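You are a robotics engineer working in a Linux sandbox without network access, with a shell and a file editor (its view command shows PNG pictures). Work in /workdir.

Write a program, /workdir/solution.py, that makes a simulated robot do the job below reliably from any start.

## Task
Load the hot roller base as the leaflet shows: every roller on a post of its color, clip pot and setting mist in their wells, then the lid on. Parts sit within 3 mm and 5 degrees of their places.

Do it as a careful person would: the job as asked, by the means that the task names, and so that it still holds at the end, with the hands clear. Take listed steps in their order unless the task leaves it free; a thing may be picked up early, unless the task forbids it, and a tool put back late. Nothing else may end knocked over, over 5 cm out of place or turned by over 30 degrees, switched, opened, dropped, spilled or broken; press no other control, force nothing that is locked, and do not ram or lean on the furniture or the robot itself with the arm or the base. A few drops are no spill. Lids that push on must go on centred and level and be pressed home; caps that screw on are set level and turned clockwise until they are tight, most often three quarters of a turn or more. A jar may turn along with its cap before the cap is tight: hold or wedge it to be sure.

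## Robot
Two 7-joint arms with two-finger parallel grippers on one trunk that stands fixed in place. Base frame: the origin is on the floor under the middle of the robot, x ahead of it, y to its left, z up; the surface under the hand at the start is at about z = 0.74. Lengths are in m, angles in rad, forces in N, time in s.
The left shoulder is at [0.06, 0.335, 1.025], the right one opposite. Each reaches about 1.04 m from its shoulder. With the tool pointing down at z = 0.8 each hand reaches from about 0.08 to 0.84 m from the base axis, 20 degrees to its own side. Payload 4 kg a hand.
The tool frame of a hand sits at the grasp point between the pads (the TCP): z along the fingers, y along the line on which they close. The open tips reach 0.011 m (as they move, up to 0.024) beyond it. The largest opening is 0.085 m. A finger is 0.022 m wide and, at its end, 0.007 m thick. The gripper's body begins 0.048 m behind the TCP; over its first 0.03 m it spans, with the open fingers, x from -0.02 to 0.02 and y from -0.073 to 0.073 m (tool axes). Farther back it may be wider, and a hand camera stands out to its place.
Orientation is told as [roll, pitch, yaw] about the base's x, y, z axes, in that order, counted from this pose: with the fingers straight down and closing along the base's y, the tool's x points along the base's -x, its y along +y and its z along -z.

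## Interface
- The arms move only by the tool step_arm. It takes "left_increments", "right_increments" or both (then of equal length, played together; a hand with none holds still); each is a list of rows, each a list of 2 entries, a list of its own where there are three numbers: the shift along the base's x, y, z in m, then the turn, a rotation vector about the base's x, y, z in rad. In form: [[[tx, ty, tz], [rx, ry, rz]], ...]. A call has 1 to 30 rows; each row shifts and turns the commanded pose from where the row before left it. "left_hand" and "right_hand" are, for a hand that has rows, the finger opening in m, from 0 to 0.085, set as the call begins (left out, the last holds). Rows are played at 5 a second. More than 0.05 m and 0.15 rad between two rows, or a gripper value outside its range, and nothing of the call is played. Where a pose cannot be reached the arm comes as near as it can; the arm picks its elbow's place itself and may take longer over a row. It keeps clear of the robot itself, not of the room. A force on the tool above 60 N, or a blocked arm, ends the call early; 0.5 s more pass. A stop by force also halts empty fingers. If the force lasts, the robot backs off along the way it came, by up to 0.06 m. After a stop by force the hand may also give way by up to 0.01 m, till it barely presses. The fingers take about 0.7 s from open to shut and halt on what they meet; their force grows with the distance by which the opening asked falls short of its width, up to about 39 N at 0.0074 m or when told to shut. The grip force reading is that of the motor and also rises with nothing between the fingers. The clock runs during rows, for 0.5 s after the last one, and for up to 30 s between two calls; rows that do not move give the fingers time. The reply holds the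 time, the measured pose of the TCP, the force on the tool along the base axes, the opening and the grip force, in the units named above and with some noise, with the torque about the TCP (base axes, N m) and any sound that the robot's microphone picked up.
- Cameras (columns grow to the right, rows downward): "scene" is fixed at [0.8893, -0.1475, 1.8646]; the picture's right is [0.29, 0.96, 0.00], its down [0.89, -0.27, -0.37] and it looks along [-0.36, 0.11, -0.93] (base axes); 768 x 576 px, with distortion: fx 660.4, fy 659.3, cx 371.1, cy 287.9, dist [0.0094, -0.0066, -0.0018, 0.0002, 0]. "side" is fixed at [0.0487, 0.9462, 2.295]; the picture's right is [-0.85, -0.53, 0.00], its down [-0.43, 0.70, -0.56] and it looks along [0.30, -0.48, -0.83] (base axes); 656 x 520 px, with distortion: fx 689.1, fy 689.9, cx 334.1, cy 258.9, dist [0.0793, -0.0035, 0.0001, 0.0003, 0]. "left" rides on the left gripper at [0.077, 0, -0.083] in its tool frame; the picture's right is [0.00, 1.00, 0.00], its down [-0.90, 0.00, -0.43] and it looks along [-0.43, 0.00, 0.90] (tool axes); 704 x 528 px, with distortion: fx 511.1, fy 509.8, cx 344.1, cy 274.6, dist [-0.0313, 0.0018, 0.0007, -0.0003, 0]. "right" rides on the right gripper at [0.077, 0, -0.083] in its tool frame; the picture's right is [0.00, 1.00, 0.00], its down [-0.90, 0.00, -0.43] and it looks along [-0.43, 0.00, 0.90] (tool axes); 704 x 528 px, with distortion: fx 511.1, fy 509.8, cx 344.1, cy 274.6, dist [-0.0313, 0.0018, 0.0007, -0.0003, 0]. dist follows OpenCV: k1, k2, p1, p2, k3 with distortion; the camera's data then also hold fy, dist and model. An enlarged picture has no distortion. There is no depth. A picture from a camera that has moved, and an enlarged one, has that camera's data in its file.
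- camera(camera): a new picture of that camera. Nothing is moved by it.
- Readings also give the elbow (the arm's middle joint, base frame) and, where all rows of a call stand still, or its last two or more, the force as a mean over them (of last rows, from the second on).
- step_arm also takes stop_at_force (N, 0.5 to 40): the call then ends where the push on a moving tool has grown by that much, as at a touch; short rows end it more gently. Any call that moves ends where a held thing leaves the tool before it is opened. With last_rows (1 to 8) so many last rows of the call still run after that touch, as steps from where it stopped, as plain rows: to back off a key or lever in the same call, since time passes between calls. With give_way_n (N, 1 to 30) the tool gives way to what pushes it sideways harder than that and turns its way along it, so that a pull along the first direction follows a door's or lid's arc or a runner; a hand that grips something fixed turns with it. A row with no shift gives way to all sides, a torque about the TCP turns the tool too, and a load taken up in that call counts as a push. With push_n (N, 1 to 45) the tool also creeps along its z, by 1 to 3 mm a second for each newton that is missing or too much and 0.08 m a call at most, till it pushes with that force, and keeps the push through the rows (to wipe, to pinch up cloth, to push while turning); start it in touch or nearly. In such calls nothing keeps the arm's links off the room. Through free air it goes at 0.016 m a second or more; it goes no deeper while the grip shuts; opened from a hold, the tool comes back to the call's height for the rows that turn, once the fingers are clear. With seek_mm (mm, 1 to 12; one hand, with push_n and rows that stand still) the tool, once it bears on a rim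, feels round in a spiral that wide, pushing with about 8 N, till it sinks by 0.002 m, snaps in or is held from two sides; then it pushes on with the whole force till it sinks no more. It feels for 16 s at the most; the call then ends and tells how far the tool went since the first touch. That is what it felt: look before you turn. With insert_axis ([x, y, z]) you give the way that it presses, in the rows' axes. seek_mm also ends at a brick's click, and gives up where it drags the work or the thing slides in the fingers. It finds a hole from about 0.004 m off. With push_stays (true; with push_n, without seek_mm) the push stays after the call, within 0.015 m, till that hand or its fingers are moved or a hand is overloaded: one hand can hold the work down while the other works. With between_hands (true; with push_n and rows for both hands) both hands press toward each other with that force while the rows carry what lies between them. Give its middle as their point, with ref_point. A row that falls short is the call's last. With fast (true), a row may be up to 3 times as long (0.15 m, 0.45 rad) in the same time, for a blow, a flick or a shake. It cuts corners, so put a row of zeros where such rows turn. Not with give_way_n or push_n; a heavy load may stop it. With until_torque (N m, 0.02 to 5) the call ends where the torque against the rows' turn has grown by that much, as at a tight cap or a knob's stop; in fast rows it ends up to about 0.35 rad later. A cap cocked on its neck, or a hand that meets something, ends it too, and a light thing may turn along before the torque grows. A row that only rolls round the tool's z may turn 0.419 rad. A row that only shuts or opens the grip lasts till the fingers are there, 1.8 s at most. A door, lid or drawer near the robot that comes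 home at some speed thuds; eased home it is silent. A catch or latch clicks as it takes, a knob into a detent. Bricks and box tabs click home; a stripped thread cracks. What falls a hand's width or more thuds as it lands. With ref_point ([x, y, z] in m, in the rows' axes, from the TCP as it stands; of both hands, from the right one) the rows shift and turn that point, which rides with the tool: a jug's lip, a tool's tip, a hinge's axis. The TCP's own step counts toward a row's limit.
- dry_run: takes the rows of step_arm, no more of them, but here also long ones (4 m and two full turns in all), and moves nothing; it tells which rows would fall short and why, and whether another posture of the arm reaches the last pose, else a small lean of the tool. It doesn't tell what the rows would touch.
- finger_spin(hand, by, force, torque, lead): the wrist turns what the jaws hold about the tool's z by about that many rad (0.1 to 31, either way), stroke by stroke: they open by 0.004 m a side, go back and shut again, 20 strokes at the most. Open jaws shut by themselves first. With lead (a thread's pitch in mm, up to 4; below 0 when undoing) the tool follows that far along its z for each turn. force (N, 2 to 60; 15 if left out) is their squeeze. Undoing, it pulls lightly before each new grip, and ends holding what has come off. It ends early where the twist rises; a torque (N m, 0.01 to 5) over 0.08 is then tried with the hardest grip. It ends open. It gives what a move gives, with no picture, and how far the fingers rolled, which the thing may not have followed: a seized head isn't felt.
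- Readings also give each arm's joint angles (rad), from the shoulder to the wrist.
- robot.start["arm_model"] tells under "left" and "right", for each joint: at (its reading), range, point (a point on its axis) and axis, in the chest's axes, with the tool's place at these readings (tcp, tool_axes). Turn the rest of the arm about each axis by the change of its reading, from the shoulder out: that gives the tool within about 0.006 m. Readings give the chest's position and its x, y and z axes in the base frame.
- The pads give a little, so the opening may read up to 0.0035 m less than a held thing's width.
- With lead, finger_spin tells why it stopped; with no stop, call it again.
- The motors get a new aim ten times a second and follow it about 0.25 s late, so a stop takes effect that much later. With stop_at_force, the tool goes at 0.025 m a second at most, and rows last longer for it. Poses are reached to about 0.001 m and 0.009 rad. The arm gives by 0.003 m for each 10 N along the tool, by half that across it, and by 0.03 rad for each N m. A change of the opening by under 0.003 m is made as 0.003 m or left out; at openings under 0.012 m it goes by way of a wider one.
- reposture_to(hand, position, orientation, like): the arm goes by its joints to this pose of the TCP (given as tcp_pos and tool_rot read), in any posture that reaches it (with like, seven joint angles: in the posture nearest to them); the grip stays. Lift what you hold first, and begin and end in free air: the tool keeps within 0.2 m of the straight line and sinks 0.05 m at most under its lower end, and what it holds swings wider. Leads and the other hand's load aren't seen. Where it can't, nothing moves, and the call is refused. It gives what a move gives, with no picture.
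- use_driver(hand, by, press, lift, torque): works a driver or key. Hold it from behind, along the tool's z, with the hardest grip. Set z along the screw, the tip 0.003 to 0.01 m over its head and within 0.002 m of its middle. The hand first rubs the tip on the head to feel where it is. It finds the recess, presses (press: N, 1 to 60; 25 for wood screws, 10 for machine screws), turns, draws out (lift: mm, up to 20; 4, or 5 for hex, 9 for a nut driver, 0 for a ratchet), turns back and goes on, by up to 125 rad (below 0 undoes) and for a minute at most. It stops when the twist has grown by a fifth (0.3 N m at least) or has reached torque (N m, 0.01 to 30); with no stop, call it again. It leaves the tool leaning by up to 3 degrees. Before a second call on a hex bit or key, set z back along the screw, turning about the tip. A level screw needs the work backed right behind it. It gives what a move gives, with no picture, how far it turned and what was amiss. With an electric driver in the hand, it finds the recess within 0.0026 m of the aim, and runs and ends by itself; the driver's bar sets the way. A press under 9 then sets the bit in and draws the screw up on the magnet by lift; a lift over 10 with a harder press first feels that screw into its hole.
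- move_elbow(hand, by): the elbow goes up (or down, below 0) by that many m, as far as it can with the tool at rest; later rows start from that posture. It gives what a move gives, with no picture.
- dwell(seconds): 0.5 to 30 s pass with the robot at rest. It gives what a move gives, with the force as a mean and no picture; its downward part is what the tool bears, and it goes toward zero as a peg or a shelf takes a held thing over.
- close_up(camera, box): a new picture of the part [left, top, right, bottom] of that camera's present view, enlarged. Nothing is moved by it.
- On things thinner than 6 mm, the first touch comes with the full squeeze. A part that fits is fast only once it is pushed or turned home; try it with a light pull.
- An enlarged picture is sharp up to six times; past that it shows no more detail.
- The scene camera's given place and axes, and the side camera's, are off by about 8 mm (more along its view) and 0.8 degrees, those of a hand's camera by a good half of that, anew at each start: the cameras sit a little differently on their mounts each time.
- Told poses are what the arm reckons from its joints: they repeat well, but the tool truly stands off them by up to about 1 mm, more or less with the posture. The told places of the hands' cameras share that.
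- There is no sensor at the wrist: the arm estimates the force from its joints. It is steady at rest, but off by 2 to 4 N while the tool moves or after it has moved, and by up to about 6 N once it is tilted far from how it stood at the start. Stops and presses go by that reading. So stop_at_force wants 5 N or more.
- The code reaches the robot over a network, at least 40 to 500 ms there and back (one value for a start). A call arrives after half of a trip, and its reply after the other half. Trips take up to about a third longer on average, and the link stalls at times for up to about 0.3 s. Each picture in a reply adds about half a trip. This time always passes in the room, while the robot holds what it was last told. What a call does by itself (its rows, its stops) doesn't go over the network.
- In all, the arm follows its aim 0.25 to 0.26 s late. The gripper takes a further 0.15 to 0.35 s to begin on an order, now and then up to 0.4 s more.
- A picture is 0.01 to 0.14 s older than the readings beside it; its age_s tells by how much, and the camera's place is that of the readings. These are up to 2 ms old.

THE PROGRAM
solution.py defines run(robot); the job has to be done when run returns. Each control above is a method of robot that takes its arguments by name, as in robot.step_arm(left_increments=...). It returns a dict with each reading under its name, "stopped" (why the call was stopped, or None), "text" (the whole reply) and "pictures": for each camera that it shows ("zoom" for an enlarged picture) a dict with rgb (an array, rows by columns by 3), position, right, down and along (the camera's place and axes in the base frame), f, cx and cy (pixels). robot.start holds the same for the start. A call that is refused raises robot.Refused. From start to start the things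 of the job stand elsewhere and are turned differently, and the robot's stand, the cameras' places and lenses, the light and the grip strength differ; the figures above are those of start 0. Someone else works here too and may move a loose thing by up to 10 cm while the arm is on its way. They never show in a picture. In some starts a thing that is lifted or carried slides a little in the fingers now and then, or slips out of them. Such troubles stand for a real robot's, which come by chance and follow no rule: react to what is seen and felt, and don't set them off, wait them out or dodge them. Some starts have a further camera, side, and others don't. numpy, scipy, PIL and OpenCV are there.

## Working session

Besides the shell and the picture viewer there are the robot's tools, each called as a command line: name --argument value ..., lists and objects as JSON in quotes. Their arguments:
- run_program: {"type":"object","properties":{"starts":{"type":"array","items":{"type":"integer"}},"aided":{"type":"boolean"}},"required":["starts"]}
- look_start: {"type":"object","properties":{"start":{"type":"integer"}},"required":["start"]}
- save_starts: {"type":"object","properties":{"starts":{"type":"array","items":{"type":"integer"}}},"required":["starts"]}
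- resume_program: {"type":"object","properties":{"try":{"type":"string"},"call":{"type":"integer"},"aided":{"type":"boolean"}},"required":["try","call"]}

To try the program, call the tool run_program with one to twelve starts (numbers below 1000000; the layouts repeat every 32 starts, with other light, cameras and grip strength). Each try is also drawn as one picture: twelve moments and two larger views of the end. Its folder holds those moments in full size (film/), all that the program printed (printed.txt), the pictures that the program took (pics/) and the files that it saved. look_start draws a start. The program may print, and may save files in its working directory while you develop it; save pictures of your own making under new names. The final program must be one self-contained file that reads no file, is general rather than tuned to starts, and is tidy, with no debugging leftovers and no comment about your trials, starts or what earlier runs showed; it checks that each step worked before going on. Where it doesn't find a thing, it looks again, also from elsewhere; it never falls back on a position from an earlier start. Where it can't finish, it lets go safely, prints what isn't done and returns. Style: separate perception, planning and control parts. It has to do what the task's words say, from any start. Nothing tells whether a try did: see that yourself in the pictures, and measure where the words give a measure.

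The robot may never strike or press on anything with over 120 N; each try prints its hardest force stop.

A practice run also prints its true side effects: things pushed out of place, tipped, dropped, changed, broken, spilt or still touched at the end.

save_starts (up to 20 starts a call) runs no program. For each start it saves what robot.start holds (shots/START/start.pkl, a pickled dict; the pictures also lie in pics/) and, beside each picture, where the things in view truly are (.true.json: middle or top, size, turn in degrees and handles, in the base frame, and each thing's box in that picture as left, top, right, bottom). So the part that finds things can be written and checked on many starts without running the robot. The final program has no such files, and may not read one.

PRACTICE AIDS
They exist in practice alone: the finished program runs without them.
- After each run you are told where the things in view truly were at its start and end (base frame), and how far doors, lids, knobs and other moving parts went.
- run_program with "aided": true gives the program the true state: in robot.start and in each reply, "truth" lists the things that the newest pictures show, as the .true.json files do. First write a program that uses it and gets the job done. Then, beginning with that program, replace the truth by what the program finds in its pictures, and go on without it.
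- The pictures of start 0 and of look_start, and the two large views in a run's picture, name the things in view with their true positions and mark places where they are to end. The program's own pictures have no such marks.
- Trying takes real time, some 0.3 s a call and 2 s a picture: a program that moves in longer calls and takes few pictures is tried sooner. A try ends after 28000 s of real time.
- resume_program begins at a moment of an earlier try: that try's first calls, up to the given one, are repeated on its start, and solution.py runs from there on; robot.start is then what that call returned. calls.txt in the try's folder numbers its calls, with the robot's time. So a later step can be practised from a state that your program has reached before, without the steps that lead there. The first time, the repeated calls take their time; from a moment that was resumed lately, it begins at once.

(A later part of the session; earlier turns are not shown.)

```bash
            score = score + padded[colour][dy:dy + rows, dx:dx + columns]
        best = np.unravel_index(score.argmax(), score.shape)
        guesses.append((score[best], Pose.level(points[best], yaw)))
    score, guess = max(guesses, key=lambda item: item[0])
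    if score < 2.5:
        return None
    fits = [track_base(view, scene, guess @ Pose([x, 0, 0]), 0.006, free_tilt) for x in (0, -0.056, 0.056)]
    best = max(fits, key=lambda fit: fit.hits.sum() * fit.support())
    best = track_base(view, scene, best.pose, 0.003, free_tilt)
    return best if best.support() > 0.55 and best.support(0) > 0.35 and best.hits.sum() > 60 else None


def solve_mount(views, bases):
    """The camera's true mount and the base's pose, from the base as each view shows it.

    Returns the mount as a shift and a turn in the camera's axes, the base, and the worst
    view's remaining error in pixels.
    """
    marks = np.array([slot.mouth for slot in SLOTS])
    sightings = []
    for view, base in zip(views, bases):
        points = base.apply(marks)
        shown = view.shows(points)
        sightings.append((view.picture, marks[shown], view.project(points[shown])))

    def errors(x):
        base = Pose.level(x[6:9], x[9])
        return [(Lens(picture, x[:6]).project(base.apply(points)) - pixels).ravel()
                for picture, points, pixels in sightings]

    def residuals(x):
        return np.concatenate([0.5 * error for error in errors(x)] + [x[:3] / 0.006, x[3:6] / 0.01])

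    x = least_squares(residuals, np.r_[np.zeros(6), bases[0].p, bases[0].yaw], x_scale=1e-3).x
    return x[:6], Pose.level(x[6:9], x[9]), max(np.sqrt(np.mean(error ** 2)) for error in errors(x))


# ---- rollers, pot and mist ------------------------------------------------------------

def part_hull(kind, pose, margin=0.0):
    return pose.apply(np.vstack([(kind.radius + margin) * spokes(16) + UP * z
                                 for z in (margin, -kind.height - margin)]))


def top_outline(kind, mark):
    """The white dot or cap, and the far side of a roller's top."""
    def outline(eye):
        if kind.cap:
            return [circle(-UP * 0.0005, mark, "white", 64).wall(eye, kind.cap - 0.0005)]
        edges = [circle(np.zeros(3), mark, "white")]
        if mark < kind.radius:
            rim = circle(np.zeros(3), kind.radius, kind.colour)
            edges.append(rim.only(~rim.faces(eye)))
        return edges
    return outline


def whole_outline(kind):
    """The top, the sides and the foot of a part that is seen from above its top."""
    def outline(eye):
        start, end, radius, colour = kind.sections[-1]
        foot = circle(-UP * end, radius, colour, 96)
        edges = top_outline(kind, kind.mark)(eye) + [foot.only(foot.faces(eye))]
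        for start, end, radius, colour in kind.bands[1:-1]:
            band = circle(-UP * end, radius, colour, 96)
            edges.append(band.only(band.faces(eye)))
        return edges
    return outline


def paint(view, kind, pose):
    """Where each colour of a part would be in the picture."""
    image = np.zeros(view.free.shape, np.uint8)
    eye = pose.local(view.pose.p)
    colours = ["white", kind.colour]
    for start, end, radius, colour in sorted(kind.sections, key=lambda s: -abs(eye[2] + (s[0] + s[1]) / 2)):
        ring = radius * spokes(24)
        view.fill(image, pose.apply(np.vstack([ring - UP * start, ring - UP * end])), 1 + colours.index(colour))
    if eye[2] > 0 and not kind.cap:
        view.fill(image, pose.apply(kind.mark * spokes(24)), 1)
    return {colour: image == 1 + index for index, colour in enumerate(colours)}


def colour_match(view, kind, pose):
    """The share of a part's own colour that is where it should be; None if little of it shows."""
    area = cv2.erode((paint(view, kind, pose)[kind.colour] & (view.free > 0)).astype(np.uint8), np.ones((3, 3)))
    return view.mask(kind.colour)[area > 0].mean() if area.sum() > 25 else None


def track_top(view, kind, top, shift):
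    """Fit the top of an upright part near a guess, at the guess's height; None if it isn't there."""
    freedom = [shift, shift, FIXED, FIXED, FIXED, FIXED]
    reaches = [min(2 * shift, 0.8 * kind.mark), 0.002, 0.001]
    # Glare can bleach a pink top until it is white from rim to rim.
    for mark in (kind.mark, kind.radius) if kind is MEDIUM else (kind.mark,):
        fit = fit_outline([view], top_outline(kind, mark), Pose(top), freedom, reaches)
        if fit.support(0) > 0.6 and fit.hits[0] > 24:
            match = colour_match(view, kind, fit.pose)
            if (kind is POT) if match is None else match > (0.3 if mark > kind.mark else 0.5):
                return fit.pose.p
    return None


def find_standing(view, level):
    """All upright parts in a view that stand at about this level, as (kind, top)."""
    step, plane = 0.001, level + LARGE.height
    points, rgb, free = view.from_above(plane, step)
    whiteness = rgb.min(-1)
    found = []
    for kind, mark in [(kind, kind.mark) for kind in KINDS] + [(MEDIUM, MEDIUM.radius)]:
        radius = mark / step * (view.pose.p[2] - plane) / max(view.pose.p[2] - level - kind.height, 0.02)
        half = int(radius + 7)
        distance = np.hypot(*np.mgrid[-half:half + 1, -half:half + 1])
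        inside = (distance < radius - 1) & (distance > 0.5 * radius - 1)
        outside = (distance > radius + 1) & (distance < radius + 5)
        response = cv2.filter2D(whiteness, -1, np.float32(inside / inside.sum() - outside / outside.sum()))
        white = cv2.filter2D(np.float32(has_colour(rgb, "white") & free), -1, np.float32(inside / inside.sum()))
        near = cv2.blur(np.float32(has_colour(rgb, kind.colour) & free), (4 * half, 4 * half))
        peaks = ((response == cv2.dilate(response, np.ones((half, half)))) & (white > 0.6)
                 & (response > (30 if mark > 0.009 else 6)) & ((near > 0.01) | (kind is POT)))
        for index in np.argsort(-response[peaks])[:14]:
            guess = view.slide_to(points[peaks][index], level + kind.height)
            if any(np.linalg.norm((guess - top)[:2]) < 0.015 for _, top in found):
                continue
            top = track_top(view, kind, guess, 0.003)
            if top is not None:
                found.append((kind, top))
    return found


def triangulate(sights, height, slack):
    """The point nearest to some lines of sight, at about this height."""
    matrix, vector = np.outer(UP, UP) / slack ** 2, UP * height / slack ** 2
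    for eye, top in sights:
        way = unit(top - eye)
        across = (np.eye(3) - np.outer(way, way)) / (0.0002 + 0.001 * np.linalg.norm(top - eye)) ** 2
        matrix, vector = matrix + across, vector + across @ eye
    return np.linalg.solve(matrix, vector)


def track_held(view, kind, expected):
    """Fit a part between the fingers; it may have slid along the pads or swung between them."""
    freedom = [0.004, 0.001, 0.004, deg(0.4), deg(5), FIXED]
    axes = view.tool.R
    outline = whole_outline(kind)

    def attempt(guess, reaches):
        return fit_outline([view], outline, guess, freedom, reaches, axes)

    best = attempt(expected, [0.002, 0.001, 0.0006])
    if best.support(0) < 0.8 or best.support() < 0.7:
        for slide in (0.0, 0.007, 0.014):
            for swing in deg([0, -8, 8, -18, 18]):
                rotation = turn(axes[:, 1] * swing)
                top = view.tool.p + rotation @ (expected.p - view.tool.p - expected.axis * slide)
                fit = attempt(Pose(top, rotation @ expected.R), [0.005, 0.003, 0.0015, 0.0006])
                best = max(best, fit, key=lambda item: item.hits.sum())
    return best


def find_clutter(view, level):
    """Bins and cloths near the work as rows of x, y, top, radius."""
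    points, rgb, free = view.from_above(level + 0.045, 0.003)
    rows = []
    for colours, height in ((("blue",), 0.05), (("red", "yellow"), 0.09)):
        mask = np.any([has_colour(rgb, colour) for colour in colours], 0) & free
        _, labels, stats, _ = cv2.connectedComponentsWithStats(cv2.morphologyEx(
            mask.astype(np.uint8), cv2.MORPH_OPEN, np.ones((3, 3))))
        wide = np.flatnonzero(stats[1:, 2:4].max(1) * 0.003 > 0.1) + 1
        for x, y, _ in points[::3, ::3][np.isin(labels, wide)[::3, ::3]]:
            rows.append([x, y, level + height, 0.006])
    return np.array(rows).reshape(-1, 4)


# ---- the lid --------------------------------------------------------------------------

def lid_hull(pose):
    return pose.apply([[x * LID_HALF[0], y * LID_HALF[1], z] for x in (1, -1) for y in (1, -1)
                       for z in (-HANDLE_HEIGHT, -LID_HEIGHT)])


def handle_hull(pose, margin=0.0):
    half = HANDLE_HALF + margin
    return pose.apply([[x * half[0], y * half[1], z] for x in (1, -1) for y in (1, -1)
                       for z in (margin, -HANDLE_HEIGHT)])


def lid_outline(eye):
    """The handle, the lid's outer outline, and the foot of the walls seen through its top."""
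    handle = rectangle(HANDLE_HALF, -0.002, "purple", 0.003, 0.0012)
    top = rectangle(LID_HALF, -HANDLE_HEIGHT - 0.002, "tint", 0.02, 0.005)
    foot = rectangle(LID_HALF - LID_WALL, -LID_HEIGHT, "tint", 0.02, 0.005)
    foot = Edge(foot.points, -foot.outward, "tint")
    return [handle.wall(eye, HANDLE_HEIGHT - 0.002), top.wall(eye, LID_HEIGHT - HANDLE_HEIGHT - 0.002),
            foot.only(np.sum((eye - foot.points) * foot.outward, 1) > 0.015)]
E
cd ..; cat > dev/lib.py <<'E'
import sys,os,glob,json,pickle,time
sys.path.insert(0,'/workdir/dev')
src=''.join(open(f).read() for f in sorted(glob.glob('/workdir/src/[a-e]_*.py')))
open('/tmp/core_mod.py','w').write(src); sys.path.insert(0,'/tmp')
from core_mod import *
from io_ import load
CAM=Pose(CAMERA_IN_TOOL,np.array([[0,1,0],[-np.cos(CAMERA_LEAN),0,-np.sin(CAMERA_LEAN)],[-np.sin(CAMERA_LEAN),0,np.cos(CAMERA_LEAN)]]).T)
def mkview(f,mount=np.zeros(6),gains=np.ones(3,np.float32),opening=0.085):
    d=load(f); tool=Lens(d,np.zeros(6)).pose@CAM.inverse()
    return View(d,mount,gains,tool,opening)
def pics(run,cam): return [f for f in sorted(glob.glob(f'/workdir/runs/{run}/pics/*_{cam}.png')) if '/000_' not in f]
def truth(s):
    th={}
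    for f in glob.glob(f'/workdir/shots/{s%32}/pics/*.true.json'):
        for t in json.load(open(f))['things']: th[(t['name'],tuple(t['centre']))]=t
    return list(th.values())
def draw(view,pose,outline,im=None,col=(0,255,0)):
    im=np.clip(view.rgb[:,:,::-1],0,255).astype(np.uint8).copy() if im is None else im
    for e in outline(pose.local(view.pose.p)):
        for u,v in view.project(pose.apply(e.points)): cv2.circle(im,(int(round(u)),int(round(v))),1,col,-1)
    return im
def sheet(ims,cols,out='/workdir/dev/t.png',s=1.0):
    ims=[cv2.resize(i,None,fx=s,fy=s,interpolation=cv2.INTER_AREA) for i in ims]
    while len(ims)%cols: ims.append(ims[0]*0)
    cv2.imwrite(out,np.vstack([np.hstack(ims[i:i+cols]) for i in range(0,len(ims),cols)]))
E
cat > dev/t1.py <<'E'
from lib import *
np.set_printoptions(suppress=True,precision=2,linewidth=200)
for run,s in [('004_start0',0)]+[(f'006_start{s}',s) for s in (3,6,8,11,13,14)]:
    fs=pics(run,'left')[:16 if s==0 else 8]; g=white_balance([load(f) for f in fs[:3]])
    T=truth(s); b=[t for t in T if 'base' in t['name']][0]
    vs=[];bs=[];o=[]
    for f in fs:
        v=mkview(f,gains=g); t0=time.time(); fit=find_base(v,Scene(),True)
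        o.append('-' if fit is None else f"{fit.support():.2f}/{fit.support(0):.2f}/{np.linalg.norm(fit.pose.p[:2]-b['centre'][:2])*1000:.0f}")
        if fit and fit.hits.sum()>150: vs.append(v);bs.append(fit.pose)
    m,base,err=solve_mount(vs,bs)
    print(s,'gains',g,*o,f'{time.time()-t0:.2f}s'); print('   mount',m*1000,'base err',(base.p-[*b['centre'][:2],0.786])*1000,round(np.degrees(base.yaw)-b['yaw'],2),round(err,2))
    np.save(f'/tmp/m{s}.npy',m)
    for f in fs:
        v=mkview(f,m,g); t0=time.time(); F=find_standing(v,base.p[2]-DECK_HEIGHT+0.002); dt=time.time()-t0
        o=[];used=set()
        for k,top in F:
            if np.all(np.abs(base.local(top)[:2])<BASE_HALF): o.append('onbase:'+k.name[:3]); continue
            c=[(np.linalg.norm(v.slide_to(top,t['foot_top_z'][1]+base.p[2]-0.786)[:2]-t['centre'][:2]),i) for i,t in enumerate(T) if t['name'].split()[0]==k.name.split()[0]]
            e,i=min(c); used.add(i); o.append(f'{e*1000:.0f}' if e<0.006 else f'FALSE:{k.name}{top}')
        miss=[t['name'][:5] for i,t in enumerate(T) if i not in used and 'base' not in t['name'] and 'lid' not in t['name'] and v.shows(np.array([*t['centre'][:2],t['foot_top_z'][1]])+0.012*spokes(8)).all()]
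        print('     ',f[-12:-9],*o,'MISS' if miss else '',*miss)
    print(f'{dt:.2f}s')
E
cd dev; python3 t1.py
```

```text
0 gains [1.02 1.03 0.95] - - - - - - - - 1.00/1.00/2 1.00/1.00/1 0.99/1.00/2 0.99/1.00/1 0.98/1.00/2 0.99/1.00/1 0.98/0.99/2 0.98/1.00/1 0.45s
   mount [ 2.08  0.69  4.29  3.28 -5.31  1.1 ] base err [-0.86 -0.92  0.04] -0.66 0.43
      016 1 1 1 1 1 1 0 1 1 1 1 1 2 1 
      018 1 1 1 1 1 0 1 1 1 1 2 2 
      021 2 1 2 1 2 0 2 2 2 1 1 2 2 
      023 2 1 1 1 1 2 0 1 1 2 MISS mediu
      026 2 2 1 1 1 1 1 1 1 2 2 2 2 
      028 1 1 1 1 1 1 1 1 1 1 
      030 1 1 1 1 0 1 1 1 1 1 1 1 
      033 1 1 1 1 1 1 1 
      035 2 onbase:lar 2 2 2 
      038 onbase:lar 
      040 onbase:lar onbase:lar 
      042 onbase:lar 
      045 3 onbase:lar 
      047 onbase:lar 
      049 
      052 
0.42s
3 gains [0.99 1.02 0.99] - 0.98/1.00/7 0.97/0.97/8 0.98/0.99/7 - - - - 0.04s
   mount [-2.99  0.92  0.04 -3.32 -3.61  0.14] base err [-0.21 -2.22 -1.88] -0.06 0.23
      006 2 2 2 2 2 2 2 2 2 2 2 2 MISS clip 
      008 2 2 2 onbase:lar 2 2 2 2 3 
      011 onbase:lar onbase:lar onbase:cli 
      013 onbase:lar onbase:lar 
      015 2 1 1 1 2 2 2 2 2 1 2 2 
      018 2 2 1 1 2 2 2 2 2 1 2 
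      022 MISS clip 
      026 2 2 
0.19s
6 gains [0.97 1.02 1.02] - 0.84/0.66/3 0.99/1.00/2 0.99/1.00/2 - - - - 0.04s
   mount [ 2.99 -0.47  0.06  3.27 -0.49  2.26] base err [ 0.89 -1.04  6.02] -0.03 0.15
      006 1 1 2 1 2 1 1 1 1 1 1 
      008 2 2 2 1 2 2 2 2 1 2 2 2 2 2 
      011 2 onbase:lar 2 onbase:med 2 1 
      013 
      016 4 3 3 3 4 4 4 3 4 MISS mediu
      019 3 2 2 2 2 3 2 2 3 MISS mediu
      023 MISS clip 
      027 1 
0.25s
8 gains [0.97 1.   1.03] 1.00/1.00/2 1.00/1.00/2 0.99/0.99/2 0.99/1.00/1 - - - - 0.40s
   mount [-2.37 -0.46  0.   -1.63  3.03  1.84] base err [ 1.36  0.26 -0.85] -0.1 0.49
      006 2 2 2 2 3 2 2 2 2 2 3 2 MISS mediu
      009 2 2 2 2 2 2 2 1 2 2 
      011 onbase:lar onbase:lar onbase:lar 
      014 
      016 2 2 2 2 2 2 2 1 1 
      019 2 2 2 2 2 2 2 2 2 
      023 2 MISS clip 
      028 2 2 2 2 2 
0.39s
11 gains [0.96 1.   1.04] - 0.93/1.00/1 0.99/0.99/1 0.95/1.00/1 - - - - 0.04s
   mount [-1.99 -0.84 -0.06 -3.    0.63 -4.85] base err [-0.48  1.51  6.02] -0.46 0.25
      006 2 1 1 1 1 1 1 1 1 1 1 1 
      008 1 1 2 2 2 1 2 2 2 2 2 
      011 onbase:lar 
      013 
      015 2 2 1 1 2 2 2 1 2 2 2 1 2 2 
      018 2 2 2 2 2 2 2 2 2 2 2 MISS mediu
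      021 1 0 1 
      026 1 
0.24s
13 gains [0.95 1.02 1.03] - - 0.98/0.99/4 0.99/0.99/4 - - - - 0.03s
   mount [ 3.61  1.61  0.02  0.82  4.52 -4.19] base err [ 0.73 -2.05 -0.97] -0.37 0.15
      006 4 3 3 3 3 3 2 4 MISS mediu mediu mediu mediu
      008 4 3 3 3 4 3 4 3 3 4 4 3 2 MISS mediu
      011 4 4 4 
      013 
      016 3 3 2 3 2 2 3 4 2 3 3 
      018 2 2 2 1 2 3 2 1 2 3 MISS mediu
      022 2 
      027 1 
0.13s
14 gains [0.98 1.03 0.99] - 0.97/1.00/9 0.99/1.00/10 0.97/0.99/8 - - - - 0.33s
   mount [-4.23  1.78 -0.06 -4.94 -2.87  0.2 ] base err [ 2.96 -1.24  9.44] -0.11 0.24
      006 3 3 3 4 3 3 3 4 3 3 4 3 3 
      008 3 3 3 onbase:lar onbase:med 3 3 3 3 3 4 3 3 3 MISS mediu
      011 3 onbase:lar 4 3 4 
      013 onbase:lar 
      015 FALSE:large roller[0.54 0.43 0.81] FALSE:large roller[0.69 0.4  0.81] FALSE:large roller[0.69 0.28 0.81] FALSE:small roller[0.7  0.34 0.81] FALSE:small roller[0.53 0.29 0.81] FALSE:small roller[0.58 0.22 0.81] FALSE:medium roller[0.63 0.41 0.81] FALSE:medium roller[0.63 0.25 0.81] FALSE:medium roller[0.75 0.34 0.81] FALSE:medium roller[0.53 0.23 0.81] 
      018 2 2 2 2 2 2 2 3 3 2 3 
      021 3 
      026 3 3 3 3 
0.36s
```

```bash
cd /workdir; ls; ls src dev runs; cat src/a_model.py
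```

```text
dev
pics
runs
shots
solution.py
src
start0
dev:
ba.py
cam0.py
cols.py
fitbase.py
io_.py
lib.py
m0.npy
m1.png
m2.png
m3.png
meas.py
mini.py
mont.py
prof.py
rect.py
rect2.py
t.png
t1.py
t2.png
tile.py

runs:
002_start1
003_start0
004_start0
005_start0
006_start11
006_start13
006_start14
006_start3
006_start6
006_start8

src:
a_model.py
b_perception.py
"""Load a hot roller base as its leaflet shows.

The order is the leaflet's: large, medium and small rollers, clip pot, setting mist, lid.
The file has five parts: the model of the set and of the hand, perception, planning,
control, and the job that ties them together. Lengths are in m, angles in rad.
"""
from dataclasses import dataclass, field

import cv2
import numpy as np
from scipy.optimize import least_squares
from scipy.spatial.transform import Rotation

# ======================================================================================
# Model: geometry, the parts of the set, the hand
# ======================================================================================

UP = np.array([0.0, 0.0, 1.0])
deg = np.radians


def unit(vector):
    return vector / np.maximum(np.linalg.norm(vector, axis=-1, keepdims=True), 1e-12)


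def wrap(angle, middle=0.0, period=2 * np.pi):
    """The equivalent angle that lies nearest to middle."""
    return (angle - middle + period / 2) % period - period / 2 + middle


def turn(rotation_vector):
    return Rotation.from_rotvec(rotation_vector).as_matrix()


def spokes(count):
    """Level unit vectors, evenly spread round the z axis."""
    angle = np.arange(count) * 2 * np.pi / count
    return np.c_[np.cos(angle), np.sin(angle), np.zeros(count)]


class Pose:
    """A frame: its origin p and its axes, the columns of R."""

    def __init__(self, p, R=None):
        self.p = np.array(p, float)
        self.R = np.eye(3) if R is None else np.array(R, float)

    @classmethod
    def level(cls, p, yaw):
        return cls(p, turn(UP * yaw))

    def __matmul__(self, other):
        return Pose(self.apply(other.p), self.R @ other.R)

    def inverse(self):
        return Pose(-self.p @ self.R, self.R.T)

    def apply(self, points):
        return np.asarray(points, float) @ self.R.T + self.p

    def local(self, points):
        return (np.asarray(points, float) - self.p) @ self.R

    def shifted(self, shift):
        return Pose(self.p + shift, self.R)

    def at_height(self, z):
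        return Pose([self.p[0], self.p[1], z], self.R)

    def angle_to(self, other):
        return Rotation.from_matrix(self.R.T @ other.R).magnitude()

    @property
    def axis(self):
        return self.R[:, 2]

    @property
    def yaw(self):
        return np.arctan2(self.R[1, 0], self.R[0, 0])

    @property
    def lean(self):
        return np.arccos(np.clip(self.R[2, 2], -1, 1))


@dataclass(frozen=True, eq=False)
class Kind:
    """A round part. Its frame sits in the middle of its top, z pointing up its axis."""
    name: str
    colour: str
    radius: float
    height: float
    mark: float         # radius of the white dot or cap on top
    cap: float          # height of that cap; 0 for a printed dot
    grip: float         # how far under the top the hand takes it
    post: float         # radius of the post that it goes on; 0 for a well
    bands: tuple = ()   # (from, to, radius, colour) down the axis, unless it is a plain roller

    @property
    def sections(self):
        return self.bands or ((0.0, self.height, self.radius, self.colour),)


LARGE = Kind("large roller", "purple", 0.0185, 0.062, 0.0086, 0.0, 0.008, 0.009)
MEDIUM = Kind("medium roller", "pink", 0.0155, 0.062, 0.0072, 0.0, 0.008, 0.007)
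SMALL = Kind("small roller", "teal", 0.0125, 0.062, 0.0058, 0.0, 0.008, 0.005)
POT = Kind("clip pot", "yellow", 0.025, 0.048, 0.025, 0.008, 0.004, 0.0,
           ((0.0, 0.008, 0.025, "white"), (0.008, 0.048, 0.0245, "yellow")))
MIST = Kind("setting mist", "blue", 0.015, 0.072, 0.010, 0.017, 0.020, 0.0,
            ((0.0, 0.017, 0.010, "white"), (0.020, 0.030, 0.0145, "blue"),
             (0.030, 0.056, 0.015, "white"), (0.056, 0.071, 0.0145, "blue")))
KINDS = (LARGE, MEDIUM, SMALL, POT, MIST)

# The base's frame sits in the middle of its dark deck, x pointing toward the wells.
TABLE_GUESS = 0.74
DECK_HEIGHT = 0.046
DECK_STEP = 0.012
DECK_HALF = np.array([0.150, 0.085])
BASE_HALF = np.array([0.158, 0.093])
POST_HEIGHT = 0.048
RING_MARGIN = 0.003
WELL_MARGIN = 0.001

# The lid's frame sits in the middle of its handle's top, x along the handle.
LID_HEIGHT = 0.108
LID_HALF = np.array([0.1555, 0.0905])
LID_WALL = 0.0025
HANDLE_HALF = np.array([0.030, 0.007])
HANDLE_HEIGHT = 0.022
LID_ON_BASE = Pose([0, 0, LID_HEIGHT - DECK_STEP])


@dataclass(frozen=True, eq=False)
class Slot:
    """A post or a well of the base."""
    kind: Kind
    x: float
    y: float

    @property
    def mouth(self):
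        return np.array([self.x, self.y, 0.0])

    @property
    def entry(self):
        """Height over the deck at which a part's foot first meets the slot."""
        return POST_HEIGHT if self.kind.post else 0.0

    @property
    def seat(self):
        """Where the top of a seated part is."""
        return self.mouth + UP * (self.kind.height - (0.0 if self.kind.post else DECK_STEP))


SLOTS = tuple(Slot(kind, x, y) for kind, y in ((LARGE, 0.055), (MEDIUM, 0.0), (SMALL, -0.055))
              for x in (-0.112, -0.056, 0.0, 0.056)) + (Slot(POT, 0.1128, 0.0342), Slot(MIST, 0.1128, -0.0358))


@dataclass(eq=False)
class Thing:
    """A loose round part, with the lines of sight on which its top has been seen."""
    kind: Kind
    pose: Pose
    sights: list = field(default_factory=list)

    @property
    def upright(self):
        return self.pose.lean < deg(12)

    @property
    def middle(self):
        return self.pose.apply(-UP * self.kind.height / 2)


@dataclass
class Scene:
    """What is known of the table."""
    base: Pose = None
    lid: Pose = None
    filled: set = field(default_factory=set)
    things: list = field(default_factory=list)
    clutter: np.ndarray = field(default_factory=lambda: np.zeros((0, 4)))

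    @property
    def table(self):
        return TABLE_GUESS if self.base is None else self.base.p[2] - DECK_HEIGHT

    def seated(self, slot):
        return Thing(slot.kind, self.base @ Pose(slot.seat))

    def base_columns(self):
        """Posts and seated parts as rows of x, y, top, radius."""
        rows = []
        for slot in SLOTS:
            if slot in self.filled:
                rows.append([*self.base.apply(slot.seat), slot.kind.radius])
            elif slot.kind.post:
                rows.append([*self.base.apply(slot.mouth + UP * POST_HEIGHT), slot.kind.post])
        return np.array(rows)

    def loose_columns(self, without=None):
        """Loose parts as rows of x, y, top, radius; one that lies takes several rows."""
        rows = []
        for thing in self.things:
            kind = thing.kind
            if thing is without:
                continue
            if thing.upright:
                rows.append([*thing.pose.p, kind.radius])
                continue
            for depth in np.linspace(0.003, kind.height - 0.003, 5):
                rows.append([*(thing.pose.apply(-UP * depth) + UP * kind.radius), kind.radius])
        return np.array(rows).reshape(-1, 4)


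FULL_OPENING = 0.085
CAMERA_IN_TOOL = np.array([0.077, 0.0, -0.083])
CAMERA_LEAN = deg(25.5)
FINGERS_DOWN = np.diag([1.0, -1.0, -1.0])


def tool_axes(heading, tilt, roll=0.0):
    """Tool axes with the camera toward heading and the fingers leaning that way by tilt."""
    return Rotation.from_euler("ZXY", [heading, roll, -tilt]).as_matrix() @ FINGERS_DOWN


def tool_angles(axes):
    heading, roll, pitch = Rotation.from_matrix(axes @ FINGERS_DOWN).as_euler("ZXY")
    return np.array([heading, -pitch, roll])


def finger_reach(opening):
    """How far the finger tips stand beyond the grasp point."""
    return np.interp(opening, [0, 0.025, 0.04, 0.06, 0.085], [0.024, 0.023, 0.0215, 0.018, 0.011])


def finger_slabs(opening):
    """One finger as slabs: (half width in x, inner y, outer y, z) from its tip back."""
    y, z = opening / 2, finger_reach(opening)
    return np.array([[0.011, y, y + 0.007, z], [0.011, y, y + 0.008, z - 0.006],
                     [0.012, y, y + 0.0135, z - 0.008], [0.0135, y, y + 0.016, z - 0.030],
                     [0.0135, y, y + 0.028, z - 0.040], [0.019, y, y + 0.033, z - 0.050],
                     [0.020, 0.01, 0.058 + 0.35 * y, -0.070]])
```

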